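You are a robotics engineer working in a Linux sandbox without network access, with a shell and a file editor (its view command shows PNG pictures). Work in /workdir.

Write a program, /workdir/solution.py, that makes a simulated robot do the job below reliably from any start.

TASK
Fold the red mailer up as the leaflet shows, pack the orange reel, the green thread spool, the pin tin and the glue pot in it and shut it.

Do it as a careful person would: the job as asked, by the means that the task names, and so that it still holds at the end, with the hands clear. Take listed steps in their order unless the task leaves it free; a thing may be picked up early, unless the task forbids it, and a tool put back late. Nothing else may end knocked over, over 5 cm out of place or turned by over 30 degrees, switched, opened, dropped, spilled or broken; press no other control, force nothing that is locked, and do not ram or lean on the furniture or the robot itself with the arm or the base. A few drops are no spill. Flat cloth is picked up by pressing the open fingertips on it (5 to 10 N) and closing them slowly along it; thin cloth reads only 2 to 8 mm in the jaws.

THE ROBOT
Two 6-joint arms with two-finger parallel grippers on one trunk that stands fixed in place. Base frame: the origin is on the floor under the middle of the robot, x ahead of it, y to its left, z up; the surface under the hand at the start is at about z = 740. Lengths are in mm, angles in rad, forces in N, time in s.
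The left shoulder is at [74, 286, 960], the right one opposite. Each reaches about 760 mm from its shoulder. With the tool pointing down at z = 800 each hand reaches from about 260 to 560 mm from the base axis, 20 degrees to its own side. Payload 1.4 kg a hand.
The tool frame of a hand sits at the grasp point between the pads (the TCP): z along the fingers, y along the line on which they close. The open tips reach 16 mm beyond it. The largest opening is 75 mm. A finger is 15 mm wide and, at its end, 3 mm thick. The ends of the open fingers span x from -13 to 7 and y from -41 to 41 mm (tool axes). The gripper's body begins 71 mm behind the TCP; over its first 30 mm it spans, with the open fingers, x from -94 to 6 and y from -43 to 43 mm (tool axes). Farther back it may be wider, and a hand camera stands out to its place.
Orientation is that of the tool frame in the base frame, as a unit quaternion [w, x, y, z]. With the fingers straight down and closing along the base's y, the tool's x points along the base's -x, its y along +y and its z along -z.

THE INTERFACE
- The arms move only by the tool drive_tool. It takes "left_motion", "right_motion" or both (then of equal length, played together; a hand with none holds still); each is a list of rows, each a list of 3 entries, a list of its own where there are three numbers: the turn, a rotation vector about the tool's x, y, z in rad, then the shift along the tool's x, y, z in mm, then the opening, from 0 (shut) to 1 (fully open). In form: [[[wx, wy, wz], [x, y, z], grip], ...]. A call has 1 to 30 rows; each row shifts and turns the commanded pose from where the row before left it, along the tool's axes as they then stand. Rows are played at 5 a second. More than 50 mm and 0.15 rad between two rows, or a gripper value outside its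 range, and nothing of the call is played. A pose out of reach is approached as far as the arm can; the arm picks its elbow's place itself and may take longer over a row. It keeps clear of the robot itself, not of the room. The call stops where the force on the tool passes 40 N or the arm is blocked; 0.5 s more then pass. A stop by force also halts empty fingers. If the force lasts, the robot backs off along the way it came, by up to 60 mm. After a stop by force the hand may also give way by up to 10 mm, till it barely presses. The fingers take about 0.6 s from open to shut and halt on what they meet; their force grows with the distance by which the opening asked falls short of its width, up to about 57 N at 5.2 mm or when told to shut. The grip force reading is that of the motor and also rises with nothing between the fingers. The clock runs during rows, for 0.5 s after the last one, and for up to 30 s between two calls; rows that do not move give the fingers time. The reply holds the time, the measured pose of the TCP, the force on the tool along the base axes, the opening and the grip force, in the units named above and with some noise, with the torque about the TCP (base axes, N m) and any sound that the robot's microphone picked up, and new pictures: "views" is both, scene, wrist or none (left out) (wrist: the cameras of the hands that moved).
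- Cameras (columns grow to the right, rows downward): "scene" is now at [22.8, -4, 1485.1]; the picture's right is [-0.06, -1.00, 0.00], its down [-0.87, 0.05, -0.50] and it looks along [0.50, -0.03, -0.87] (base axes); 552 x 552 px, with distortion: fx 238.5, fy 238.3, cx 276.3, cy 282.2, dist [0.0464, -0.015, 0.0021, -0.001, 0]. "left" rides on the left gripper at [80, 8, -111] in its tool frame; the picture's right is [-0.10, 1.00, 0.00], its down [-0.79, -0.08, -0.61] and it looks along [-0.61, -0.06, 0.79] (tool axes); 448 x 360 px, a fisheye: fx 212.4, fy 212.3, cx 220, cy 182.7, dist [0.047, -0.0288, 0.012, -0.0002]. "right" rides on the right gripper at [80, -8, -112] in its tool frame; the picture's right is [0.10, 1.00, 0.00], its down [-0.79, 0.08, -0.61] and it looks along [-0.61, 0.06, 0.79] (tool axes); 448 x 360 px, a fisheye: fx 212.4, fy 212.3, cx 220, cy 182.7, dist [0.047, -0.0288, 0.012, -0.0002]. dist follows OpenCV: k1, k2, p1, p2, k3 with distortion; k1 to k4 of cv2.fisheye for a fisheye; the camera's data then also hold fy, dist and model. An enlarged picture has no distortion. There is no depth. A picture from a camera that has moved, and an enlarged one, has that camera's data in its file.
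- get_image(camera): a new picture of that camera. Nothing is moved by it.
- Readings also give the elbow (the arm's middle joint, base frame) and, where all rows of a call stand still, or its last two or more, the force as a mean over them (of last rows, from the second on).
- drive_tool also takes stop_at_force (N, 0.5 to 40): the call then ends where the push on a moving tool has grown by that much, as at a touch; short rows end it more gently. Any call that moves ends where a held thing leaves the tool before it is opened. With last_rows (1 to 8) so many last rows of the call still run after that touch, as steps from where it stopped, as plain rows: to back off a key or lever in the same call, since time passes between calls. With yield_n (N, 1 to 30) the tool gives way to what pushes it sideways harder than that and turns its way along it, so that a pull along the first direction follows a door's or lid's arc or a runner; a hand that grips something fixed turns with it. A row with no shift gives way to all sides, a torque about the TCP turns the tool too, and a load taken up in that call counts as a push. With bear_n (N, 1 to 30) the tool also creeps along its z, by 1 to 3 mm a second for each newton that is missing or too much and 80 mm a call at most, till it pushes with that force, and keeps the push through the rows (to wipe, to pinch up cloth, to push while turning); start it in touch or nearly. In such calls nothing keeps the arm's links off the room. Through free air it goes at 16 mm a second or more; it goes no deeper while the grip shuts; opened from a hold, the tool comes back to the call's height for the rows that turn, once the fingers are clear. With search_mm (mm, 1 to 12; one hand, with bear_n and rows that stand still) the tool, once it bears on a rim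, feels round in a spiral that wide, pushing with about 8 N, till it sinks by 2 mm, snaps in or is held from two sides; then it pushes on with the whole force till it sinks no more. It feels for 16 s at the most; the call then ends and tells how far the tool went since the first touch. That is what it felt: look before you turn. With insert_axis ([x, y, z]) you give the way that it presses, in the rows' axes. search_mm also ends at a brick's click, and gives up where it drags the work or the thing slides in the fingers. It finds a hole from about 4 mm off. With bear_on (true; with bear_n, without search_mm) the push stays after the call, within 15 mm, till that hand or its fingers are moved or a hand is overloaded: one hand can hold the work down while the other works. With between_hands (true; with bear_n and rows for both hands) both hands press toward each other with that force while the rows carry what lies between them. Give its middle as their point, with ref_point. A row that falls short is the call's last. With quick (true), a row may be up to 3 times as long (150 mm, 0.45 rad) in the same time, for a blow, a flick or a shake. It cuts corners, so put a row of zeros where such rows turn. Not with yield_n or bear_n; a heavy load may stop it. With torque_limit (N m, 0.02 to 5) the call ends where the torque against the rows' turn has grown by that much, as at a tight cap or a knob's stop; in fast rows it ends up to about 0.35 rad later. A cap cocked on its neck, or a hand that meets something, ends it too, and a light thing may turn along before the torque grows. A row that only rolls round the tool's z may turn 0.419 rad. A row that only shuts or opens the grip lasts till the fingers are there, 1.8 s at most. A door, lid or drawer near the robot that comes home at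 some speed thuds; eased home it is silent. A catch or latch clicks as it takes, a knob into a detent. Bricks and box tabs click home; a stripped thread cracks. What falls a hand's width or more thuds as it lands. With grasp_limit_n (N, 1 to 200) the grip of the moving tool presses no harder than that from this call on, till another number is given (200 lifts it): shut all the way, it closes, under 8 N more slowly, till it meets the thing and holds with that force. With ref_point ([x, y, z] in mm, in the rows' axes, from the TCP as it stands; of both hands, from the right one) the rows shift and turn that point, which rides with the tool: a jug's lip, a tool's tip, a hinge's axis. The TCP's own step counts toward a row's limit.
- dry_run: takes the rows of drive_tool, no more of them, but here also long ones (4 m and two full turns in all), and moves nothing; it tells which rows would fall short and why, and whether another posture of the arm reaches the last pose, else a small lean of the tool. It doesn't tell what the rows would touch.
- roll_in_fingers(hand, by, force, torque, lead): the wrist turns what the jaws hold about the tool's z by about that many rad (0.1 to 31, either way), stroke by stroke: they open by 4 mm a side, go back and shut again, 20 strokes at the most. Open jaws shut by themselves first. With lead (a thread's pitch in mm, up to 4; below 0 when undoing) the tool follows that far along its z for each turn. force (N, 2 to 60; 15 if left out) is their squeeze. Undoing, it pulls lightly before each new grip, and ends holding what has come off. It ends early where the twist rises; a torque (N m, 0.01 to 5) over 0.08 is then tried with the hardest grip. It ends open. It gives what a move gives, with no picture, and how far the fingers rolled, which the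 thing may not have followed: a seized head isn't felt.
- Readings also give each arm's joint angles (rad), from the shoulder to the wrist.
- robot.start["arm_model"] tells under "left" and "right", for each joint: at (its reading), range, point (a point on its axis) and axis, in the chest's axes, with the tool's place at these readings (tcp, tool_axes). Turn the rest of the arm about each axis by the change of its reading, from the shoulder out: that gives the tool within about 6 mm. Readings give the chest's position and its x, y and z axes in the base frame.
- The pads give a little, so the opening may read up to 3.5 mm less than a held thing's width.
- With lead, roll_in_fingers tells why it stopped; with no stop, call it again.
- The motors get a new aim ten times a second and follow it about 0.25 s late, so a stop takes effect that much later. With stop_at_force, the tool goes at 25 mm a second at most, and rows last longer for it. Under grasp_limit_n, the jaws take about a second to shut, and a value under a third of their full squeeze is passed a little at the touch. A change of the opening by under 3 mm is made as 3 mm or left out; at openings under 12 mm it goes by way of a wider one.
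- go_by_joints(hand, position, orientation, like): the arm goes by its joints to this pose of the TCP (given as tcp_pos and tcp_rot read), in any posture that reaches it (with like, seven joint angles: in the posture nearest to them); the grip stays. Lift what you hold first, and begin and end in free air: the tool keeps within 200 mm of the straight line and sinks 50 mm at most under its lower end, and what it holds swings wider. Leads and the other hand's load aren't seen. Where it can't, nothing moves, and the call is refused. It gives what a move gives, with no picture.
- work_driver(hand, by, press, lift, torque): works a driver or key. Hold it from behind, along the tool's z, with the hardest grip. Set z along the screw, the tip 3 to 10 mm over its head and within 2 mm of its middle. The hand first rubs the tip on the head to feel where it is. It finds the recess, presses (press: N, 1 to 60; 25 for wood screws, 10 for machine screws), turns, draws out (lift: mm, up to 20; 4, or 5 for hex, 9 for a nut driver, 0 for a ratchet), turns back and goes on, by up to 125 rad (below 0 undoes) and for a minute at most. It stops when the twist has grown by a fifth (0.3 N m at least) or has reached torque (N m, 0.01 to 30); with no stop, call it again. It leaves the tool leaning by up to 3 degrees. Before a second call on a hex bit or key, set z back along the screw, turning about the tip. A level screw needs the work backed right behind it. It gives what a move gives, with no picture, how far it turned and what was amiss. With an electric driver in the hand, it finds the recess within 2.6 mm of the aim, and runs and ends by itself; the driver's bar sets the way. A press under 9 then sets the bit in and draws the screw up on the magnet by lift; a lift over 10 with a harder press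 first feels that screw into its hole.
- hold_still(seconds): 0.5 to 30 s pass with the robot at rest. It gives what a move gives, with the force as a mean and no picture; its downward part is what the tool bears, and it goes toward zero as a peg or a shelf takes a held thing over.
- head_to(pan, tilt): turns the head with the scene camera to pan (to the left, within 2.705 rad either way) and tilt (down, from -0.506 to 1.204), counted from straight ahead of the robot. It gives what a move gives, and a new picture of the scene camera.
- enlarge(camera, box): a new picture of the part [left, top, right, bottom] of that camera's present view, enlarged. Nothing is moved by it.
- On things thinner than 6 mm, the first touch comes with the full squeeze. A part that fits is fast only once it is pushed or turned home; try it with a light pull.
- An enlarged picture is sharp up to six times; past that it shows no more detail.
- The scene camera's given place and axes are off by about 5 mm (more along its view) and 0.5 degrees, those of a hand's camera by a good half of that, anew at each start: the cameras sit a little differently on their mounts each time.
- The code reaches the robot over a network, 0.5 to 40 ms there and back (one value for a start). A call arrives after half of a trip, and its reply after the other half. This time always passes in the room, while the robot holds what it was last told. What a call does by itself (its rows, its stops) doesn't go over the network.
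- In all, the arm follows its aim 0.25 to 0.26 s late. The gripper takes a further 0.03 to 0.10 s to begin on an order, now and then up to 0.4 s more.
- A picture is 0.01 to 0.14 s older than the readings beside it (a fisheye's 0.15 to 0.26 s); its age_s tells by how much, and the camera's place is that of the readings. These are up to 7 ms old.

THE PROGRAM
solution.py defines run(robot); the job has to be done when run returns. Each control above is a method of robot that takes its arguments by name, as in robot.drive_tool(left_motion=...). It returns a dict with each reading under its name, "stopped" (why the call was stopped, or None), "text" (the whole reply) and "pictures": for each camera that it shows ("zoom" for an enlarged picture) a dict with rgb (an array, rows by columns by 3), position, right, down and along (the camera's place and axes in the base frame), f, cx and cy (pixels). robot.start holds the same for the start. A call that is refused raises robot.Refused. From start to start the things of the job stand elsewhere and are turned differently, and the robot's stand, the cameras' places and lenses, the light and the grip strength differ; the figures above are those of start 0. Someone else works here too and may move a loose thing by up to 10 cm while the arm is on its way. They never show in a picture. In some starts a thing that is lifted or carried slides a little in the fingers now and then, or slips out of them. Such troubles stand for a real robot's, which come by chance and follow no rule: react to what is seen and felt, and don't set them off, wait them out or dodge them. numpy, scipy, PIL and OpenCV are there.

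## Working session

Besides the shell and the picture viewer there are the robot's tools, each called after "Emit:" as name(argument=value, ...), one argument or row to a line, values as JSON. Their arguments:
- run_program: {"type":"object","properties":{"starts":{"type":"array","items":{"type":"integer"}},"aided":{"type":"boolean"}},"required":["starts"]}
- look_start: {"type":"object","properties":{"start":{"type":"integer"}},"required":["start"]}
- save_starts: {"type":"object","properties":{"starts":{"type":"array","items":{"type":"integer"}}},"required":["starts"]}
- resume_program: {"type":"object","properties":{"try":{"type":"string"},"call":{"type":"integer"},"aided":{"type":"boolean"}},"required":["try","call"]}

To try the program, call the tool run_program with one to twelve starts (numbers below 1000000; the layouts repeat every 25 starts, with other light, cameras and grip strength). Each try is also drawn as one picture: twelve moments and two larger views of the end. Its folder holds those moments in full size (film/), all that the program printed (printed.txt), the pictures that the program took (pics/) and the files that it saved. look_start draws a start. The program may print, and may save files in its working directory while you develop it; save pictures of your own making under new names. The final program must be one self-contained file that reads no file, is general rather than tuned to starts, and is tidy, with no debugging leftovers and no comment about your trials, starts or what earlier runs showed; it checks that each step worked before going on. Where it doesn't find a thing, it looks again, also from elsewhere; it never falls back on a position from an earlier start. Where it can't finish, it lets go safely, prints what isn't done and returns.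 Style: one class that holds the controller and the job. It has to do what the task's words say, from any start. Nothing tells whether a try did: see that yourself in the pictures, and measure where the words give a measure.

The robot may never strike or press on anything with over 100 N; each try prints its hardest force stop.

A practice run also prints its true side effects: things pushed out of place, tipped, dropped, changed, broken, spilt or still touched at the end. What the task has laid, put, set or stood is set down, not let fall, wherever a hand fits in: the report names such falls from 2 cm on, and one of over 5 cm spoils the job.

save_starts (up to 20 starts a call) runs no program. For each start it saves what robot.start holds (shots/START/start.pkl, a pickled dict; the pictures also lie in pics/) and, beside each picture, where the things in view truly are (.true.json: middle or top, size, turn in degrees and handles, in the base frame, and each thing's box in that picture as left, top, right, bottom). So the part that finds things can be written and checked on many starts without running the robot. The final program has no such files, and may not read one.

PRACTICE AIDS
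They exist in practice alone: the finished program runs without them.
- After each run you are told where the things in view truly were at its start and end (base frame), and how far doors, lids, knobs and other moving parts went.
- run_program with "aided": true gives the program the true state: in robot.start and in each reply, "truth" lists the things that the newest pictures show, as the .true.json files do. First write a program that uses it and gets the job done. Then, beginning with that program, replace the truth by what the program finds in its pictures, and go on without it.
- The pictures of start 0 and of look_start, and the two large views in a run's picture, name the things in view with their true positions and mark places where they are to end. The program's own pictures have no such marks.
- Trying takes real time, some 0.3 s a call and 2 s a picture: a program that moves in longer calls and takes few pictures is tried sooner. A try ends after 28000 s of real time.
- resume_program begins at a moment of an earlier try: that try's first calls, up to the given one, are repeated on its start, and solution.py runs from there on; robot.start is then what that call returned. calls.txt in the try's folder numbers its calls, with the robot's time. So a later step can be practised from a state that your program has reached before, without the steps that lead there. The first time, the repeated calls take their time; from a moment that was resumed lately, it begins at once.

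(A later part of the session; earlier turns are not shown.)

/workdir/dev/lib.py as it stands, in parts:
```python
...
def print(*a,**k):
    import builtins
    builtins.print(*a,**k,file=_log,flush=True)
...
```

View /workdir/pics/m1.png

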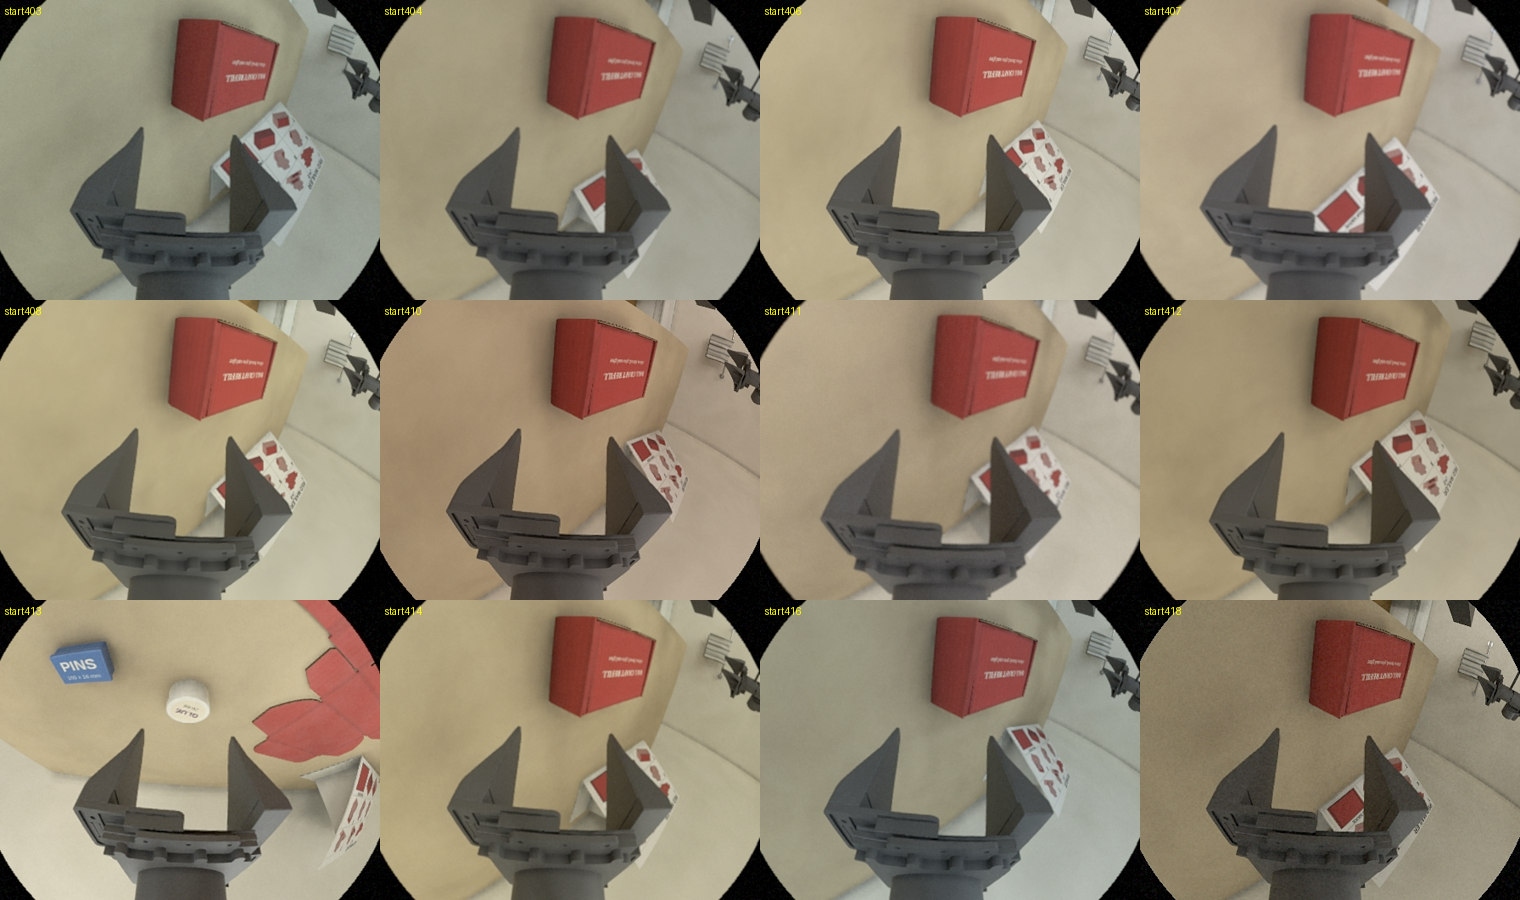

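View /workdir/pics/m2.png

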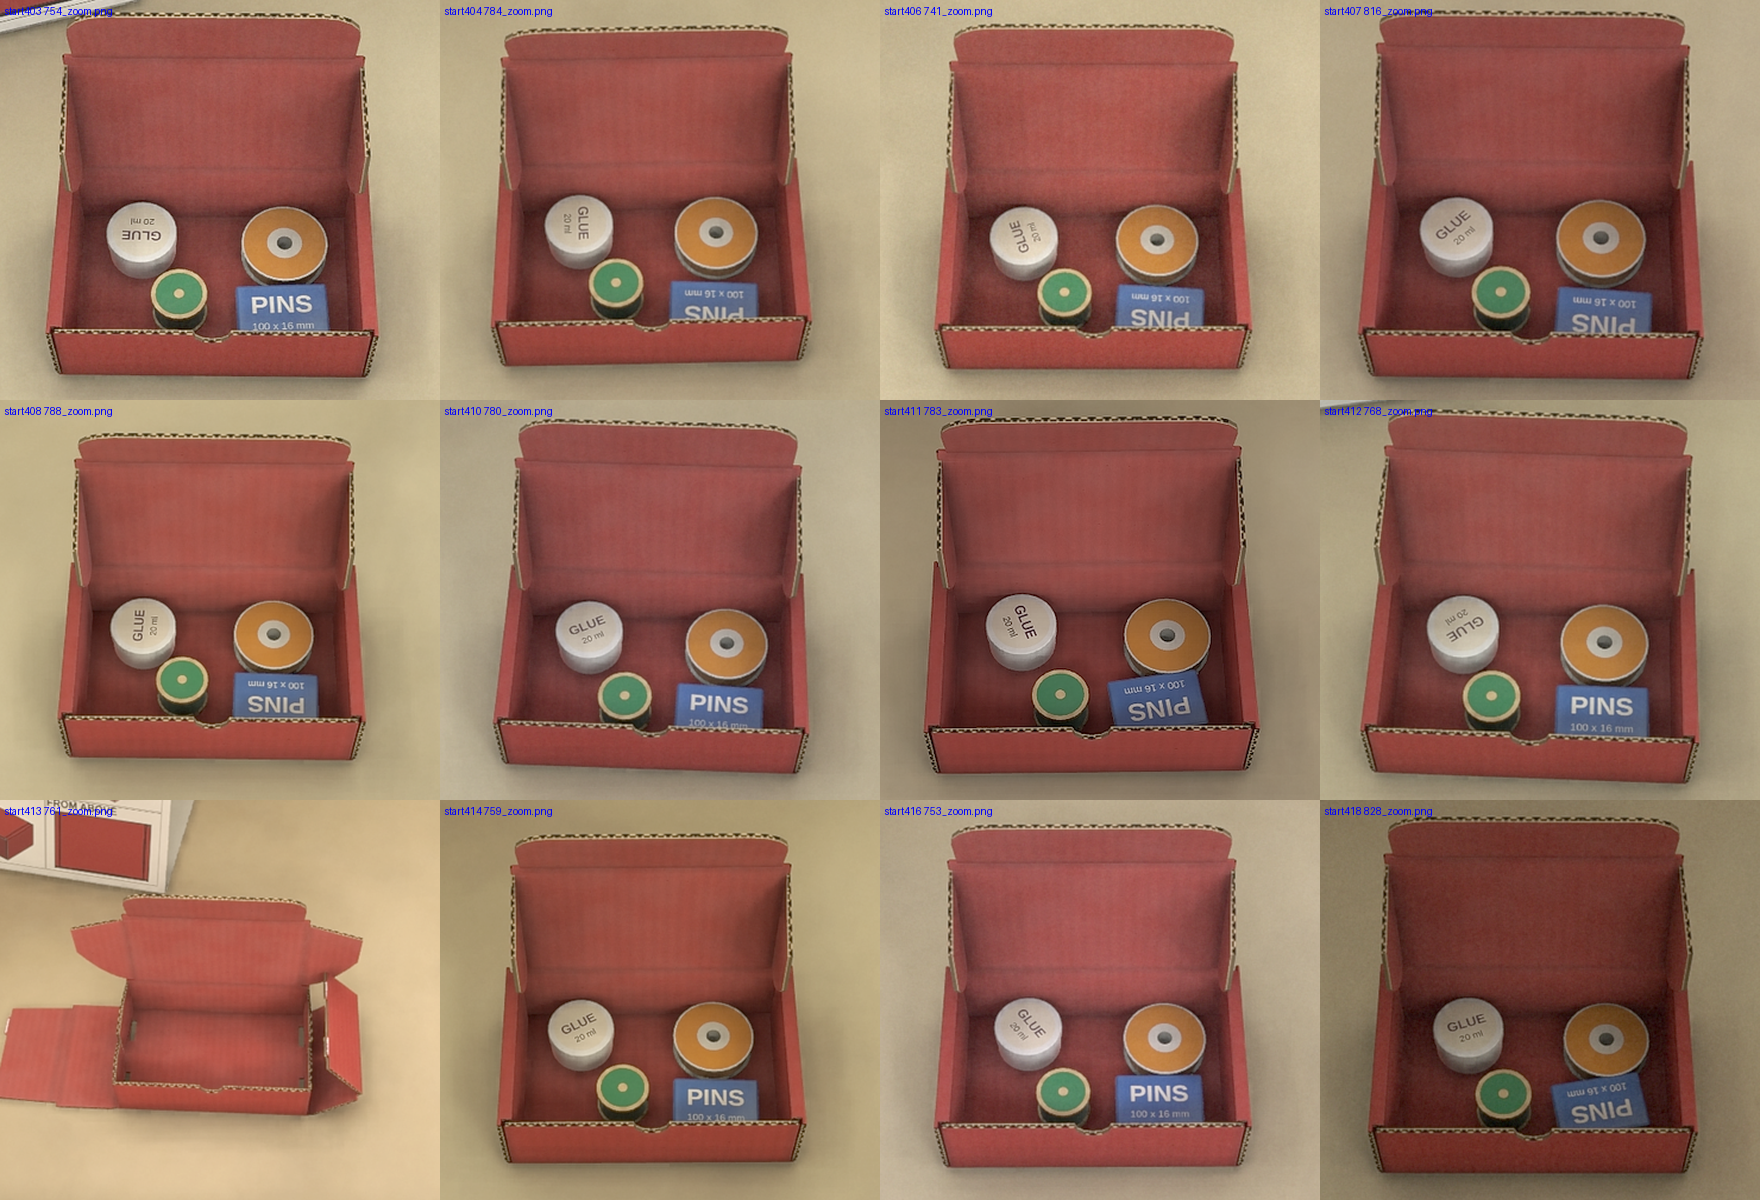

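```bash
cd /workdir && grep -n "def roll_side" -B62 -A62 solution.py | cut -c1-170; for s in 407 408 418; do echo == $s; grep -n -i "stop\|force\|left the" runs/107_start$s/calls.txt | cut -c1-160; done; python3 - <<'E'
import glob,os
from PIL import Image, ImageDraw
Z=sorted(glob.glob('runs/107_start413/pics/*_zoom.png'),key=lambda f:int(os.path.basename(f).split('_')[0]))
Z=[f for f in Z if int(os.path.basename(f).split('_')[0])>400]
print(len(Z),[os.path.basename(f)[:3] for f in Z])
Z=Z[-24:]
W=Image.new('RGB',(6*300,4*250))
for i,f in enumerate(Z):
    im=Image.open(f).convert('RGB').crop((60,100,500,467)).resize((300,250),Image.LANCZOS).point(lambda v:255*(v/255)**0.7)
    ImageDraw.Draw(im).text((5,5),f[-12:],fill='blue'); W.paste(im,(i%6*300,i//6*250))
W.save('pics/m1.png')
E
```

```text
1221-        self.move(5, **{hand: front(65, 45, -58, 4)})
1222-        self.move(12, rest=0, **{hand: [front(70, 45, -80), front(130, 70, -95)]})
1223-
1224-    def astride(self, hand, out, up, tilt, opening):
1225-        """A waypoint for the outer of two fingers that straddle a side."""
1226-        return self.beside(hand, out, up, tilt, opening, 1, lean=31, ahead=-5)
1227-
1228-    def roll_over(self, hand):
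1229-        """Raise the side on this hand's side and fold its inner wall over the ears.
1230-
1231-        The finger lifts the edge as it slides under, or it would jam on it. It then pushes just above the
1232-        narrow top, or only the crease beyond the top would give.
1233-        """
1234-        def arc(height, angle, radius, drive, opening=0):
1235-            return self.on_arc(hand, (93.3, height), angle, radius, 45, -0.4 * drive * (height > 2), drive,
1236-                               opening=opening, finger=-1, lean=31, ahead=-5)
1237-
1238-        if self.folds['outer', -SIDE[hand]] < 25:
1239-            self.pry(hand, 159, 58, 2.5, squeeze=10, later=5.5, enough=59)
1240-        else:
1241-            self.land(60, False, **{hand: arc(2, 10, 150, 0)})
1242-        lead = self.follow(hand, [arc(2, *way) for way in (
1243-            (10, 150, 0), (2, 145, 0), (2, 135, 0), (3, 114, 0), (10, 106, 1), (15, 93, 1), (25, 74, 1), (45, 71, 1),
1244-            (62, 71, 1), (76, 71, 1, 30), (87, 71, 1, 66))], 8)
1245-        if self.choose(side_folds(hand, 87, 15, 10), side_folds(hand, 0, 0, 0), side_folds(hand, 0, 90, 10)):
1246-            raise RuntimeError('the finger has not got under the side')
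1247-        self.follow(hand, [arc(60, *way, 66) for way in (
1248-            (95, 13, 5), (115, 14, 7), (135, 18, 7), (150, 27, 5), (165, 38, 4), (178, 46, 3.5))], lead=lead)
1249-
1250-    def straddle(self, hand):
1251-        """Bring a side that is flat or has sprung open between the fingers, while the other hand holds the floor."""
1252-        self.pin_floor(OTHER[hand], 36, 82, 4)
1253-        if min(self.folds['front'], self.folds['back']) < 87:
1254-            self.square_walls(hand)
1255-        outer, top, inner = (self.folds[part, -SIDE[hand]] for part in ('outer', 'top', 'inner'))
1256-        if outer < 25 or top + inner < 70:
1257-            self.roll_over(hand)
1258-        else:
1259-            self.land(60, False, **{hand: self.astride(hand, 150, 32, 45, 66)})
1260-            self.move(5, **{hand: [self.astride(hand, 100, 30, 45, 66), self.astride(hand, 95, 17, 45, 66)]})
1261-        self.move(4, **{hand: [self.astride(hand, *way) for way in
1262-                               ((95, 17, 32, 56), (95, 14, 22, 46), (96, 12, 15, 39))]})
1263-        self.withdraw(OTHER[hand])
1264-
1265-    def pinch_side(self, hand):
1266-        """Pinch a side's two walls together, lightly enough for the inner one to slide down into its slots."""
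1267-        self.move(4, **{hand: self.astride(hand, 104, 10, -7, 36)})
1268-        for opening in (29, 23, 18):
1269-            self.grip(hand, opening)
1270-        for squeeze, press in ((6, 3), (7, 4), (5, 6), (10, 8), (7, 8), (14, 10), (6, 6), (20, 10)):
1271-            self.move(4, **{hand: self.astride(hand, 97, 12, -7, 15)})
1272-            self.grip(hand, 0, squeeze)
1273-            if 'click' not in self.heard:
1274-                level = self.arms[hand].goal
1275-                self.move(3, **{hand: self.altered(level, (0, 0, -3), push=(0, 0, -press))})
1276-                self.move(6, rest=0, **{hand: self.altered(level, (0, 0, -2))})
1277-            self.grip(hand, 15, squeeze)
1278-            if 'click' in self.heard:
1279-                break
1280-        self.grip(hand, 34 if 'click' in self.heard else OPEN)
1281-        self.withdraw(hand)
1282-
1283:    def roll_side(self, hand):
1284-        """Roll up the side on this hand's side, till its tabs click into the floor."""
1285-        self.carry()
1286-        self.heard = ''
1287-        if self.folds['outer', -SIDE[hand]] < 78:
1288-            self.straddle(hand)
1289-        else:
1290-            self.swing(rest=0, **{hand: self.aside(hand, self.astride(hand, 108, 85, -7, 44))})
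1291-            self.move(12, **{hand: [self.astride(hand, 108, up, -7, 44) for up in (85, 30)]})
1292-        self.pinch_side(hand)
1293-        if self.side_stands(hand):
1294-            self.press_side(hand)
1295-
1296-    def side_stands(self, hand):
1297-        """Look whether a side stands rolled, has sprung open or lies flat."""
1298-        rolled = side_folds(hand, 90, 90, 90)
1299-        if self.choose(rolled, side_folds(hand, 50, 55, 55), side_folds(hand, 45, 10, 5), side_folds(hand, 0, 0, 0)):
1300-            self.survey(side_folds(hand, 25, 30, 30))
1301-            return False
1302-        self.folds.update({(ear, -SIDE[hand]): 90 for ear in ('front ear', 'back ear')}, front=90, back=90)
1303-        self.survey()
1304-        return True
1305-
1306-    def side_is_fast(self, hand):
1307-        return self.side_stands(hand) and 'click' in self.heard
1308-
1309-    def press_side(self, hand):
1310-        """Press a side's inner wall down till its tabs are home."""
1311-        def goal(up, press=0):
1312-            return self.beside(hand, 85, up, 20, lift=-press, roll=-90, veer=90)
1313-
1314-        self.swing(rest=0, **{hand: self.aside(hand, goal(120))})
1315-        self.move(rest=0, **{hand: [goal(120), goal(75)]})
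1316-        self.follow(hand, [goal(72), goal(70)])
1317-        for press in (4, 10, 16):
1318-            self.move(4, **{hand: goal(62, press)})
1319-        self.withdraw(hand)
1320-
1321-    def turn_wing(self, hand):
1322-        """Sweep the lid's wing on this hand's side forward, well past square."""
1323-        def goal(angle, radius, drive=0.0):
1324-            cos, sin = np.cos(np.radians(angle)), np.sin(np.radians(angle))
1325-            return self.beside(hand, 82 + radius * cos, 101, 45, inward=drive * sin, forward=-drive * cos,
1326-                               ahead=58 - radius * sin, veer=np.clip(angle, 12, 48))
1327-
1328-        self.carry()
1329-        other = OTHER[hand]
1330-        self.pin_floor(other, 30)
1331-        self.swing(rest=0, **{hand: goal(-18, 120)})
1332-        self.move(15, rest=0, **{hand: [goal(-40, 60), goal(-50, 40)]})
1333-        self.follow(hand, [goal(angle, np.interp(angle, [22, 50, 100, 140], [33, 36, 36, 33]),
1334-                                np.interp(angle, [-22, 22, 42, 70, 127, 168], [0, 2.5, 2.9, 4.6, 4.6, 2.5]))
1335-                           for angle in (-22, 0, 22, 42, 54, 65, 76, 88, 100, 113, 127, 142, 156, 168, 174)])
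1336-        self.folds['wing', -SIDE[hand]] = 82
1337-        self.move(8, rest=0, **{hand: [goal(140, 33), goal(115, 33), goal(80, 35), goal(45, 45), goal(25, 130)]})
1338-        self.stand_back(hand)
1339-        self.withdraw(other)
1340-
1341-    def wing_is_in(self, hand):
1342-        wing = 'wing', -SIDE[hand]
1343-        self.survey({wing: 30, 'lid': 10, 'flap': 15})
1344-        return self.folds[wing] > 82
1345-
== 407
== 408
== 418
30 ['419', '482', '483', '484', '485', '486', '489', '494', '567', '568', '569', '570', '571', '574', '582', '585', '589', '650', '651', '665', '666', '667', '670', '678', '681', '685', '745', '746', '761', '762']
```

View /workdir/pics/m1.png

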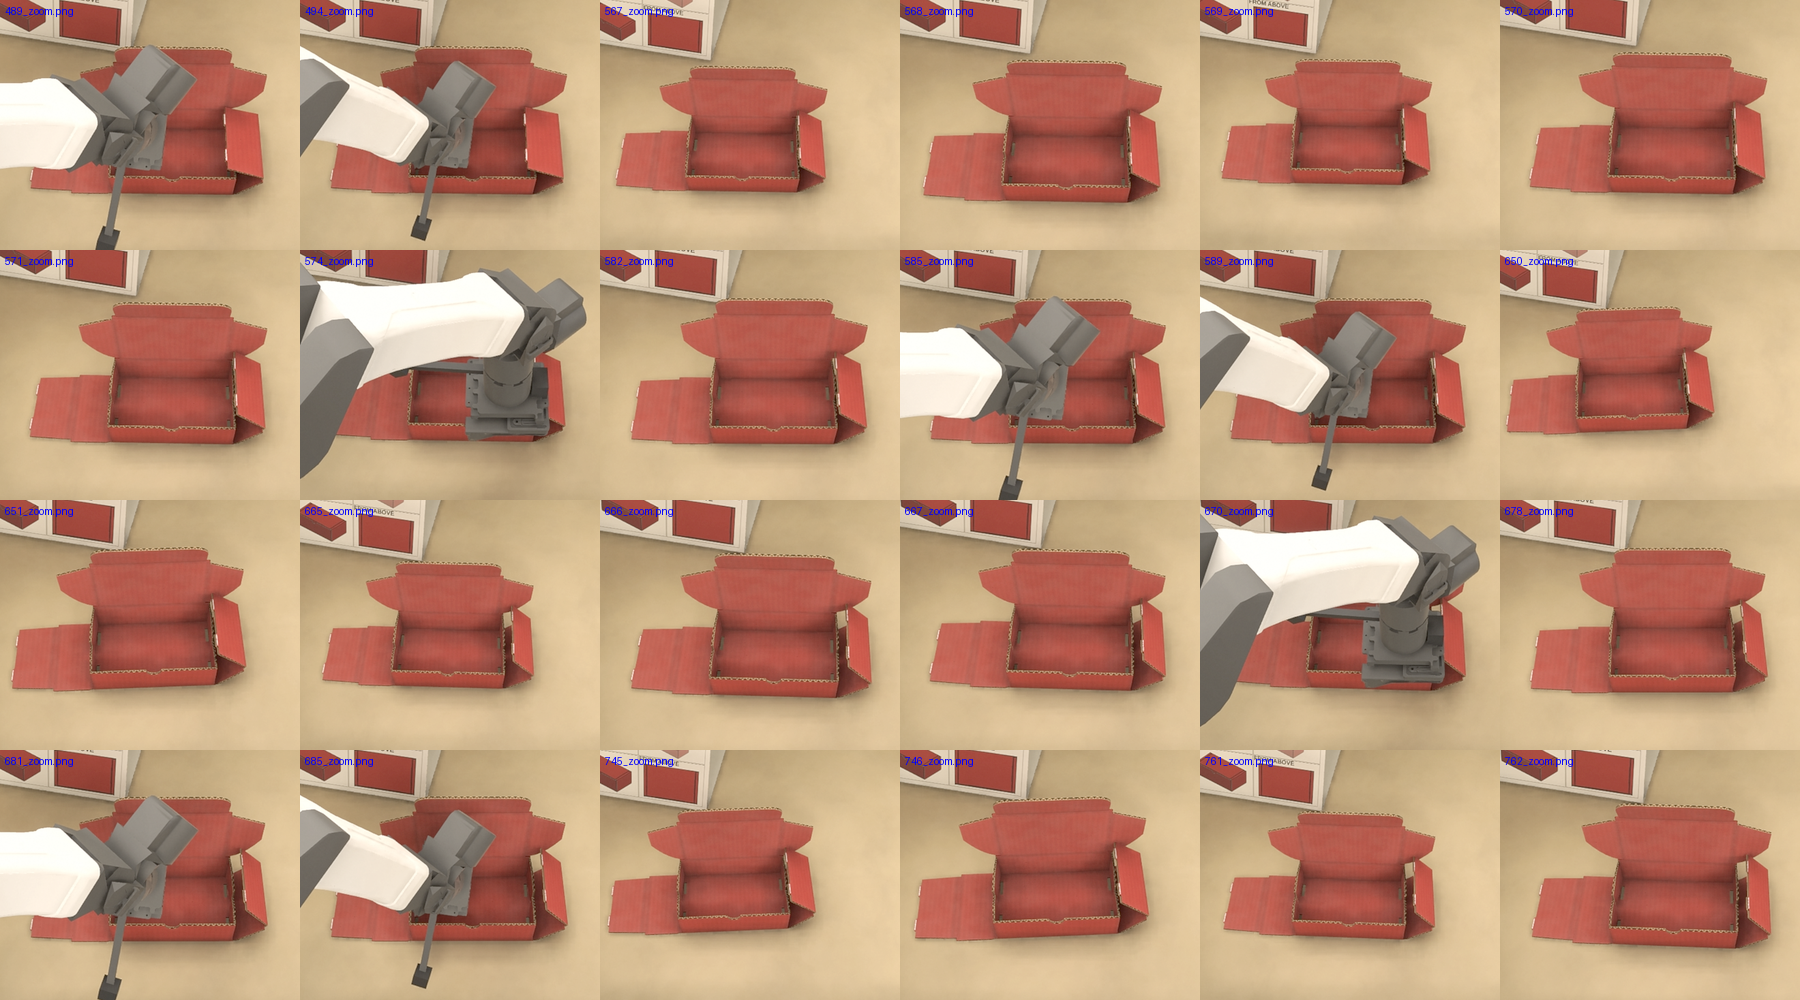

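```bash
cd /workdir && cmp solution.py final_v2.py && echo identical && python3 -m py_compile solution.py && echo compiles && wc -l solution.py && grep -n "^class \|^def \|open(\|truth\|pickle" solution.py | head -20
```

```text
identical
compiles
1772 solution.py
45:def mirrored(half):
49:def blank_panels():
107:def turn(vector):
112:def spin(degrees):
116:def between(first, second):
121:def wrap(degrees):
125:def pointing(heading, tilt, roll=0.0):
130:def chain(hand, q):
148:def joints_for(hand, tcp, tool):
171:def torques(hand, q, push=np.zeros(3)):
182:def arm_model(hand, figures):
190:def true_pose(hand, model, q, way, weight):
196:def on_hand(view, pose, model):
202:def stop(point, tool, opening=OPEN, push=(0, 0, 0), finger=0):
208:def tcp_of(goal):
212:def blend(first, second, share):
219:def panel_frames(pose, folds):
231:def side_folds(hand, *angles):
236:def on_table(pose, points):
241:def off_by(pose, target, tolerance):
```

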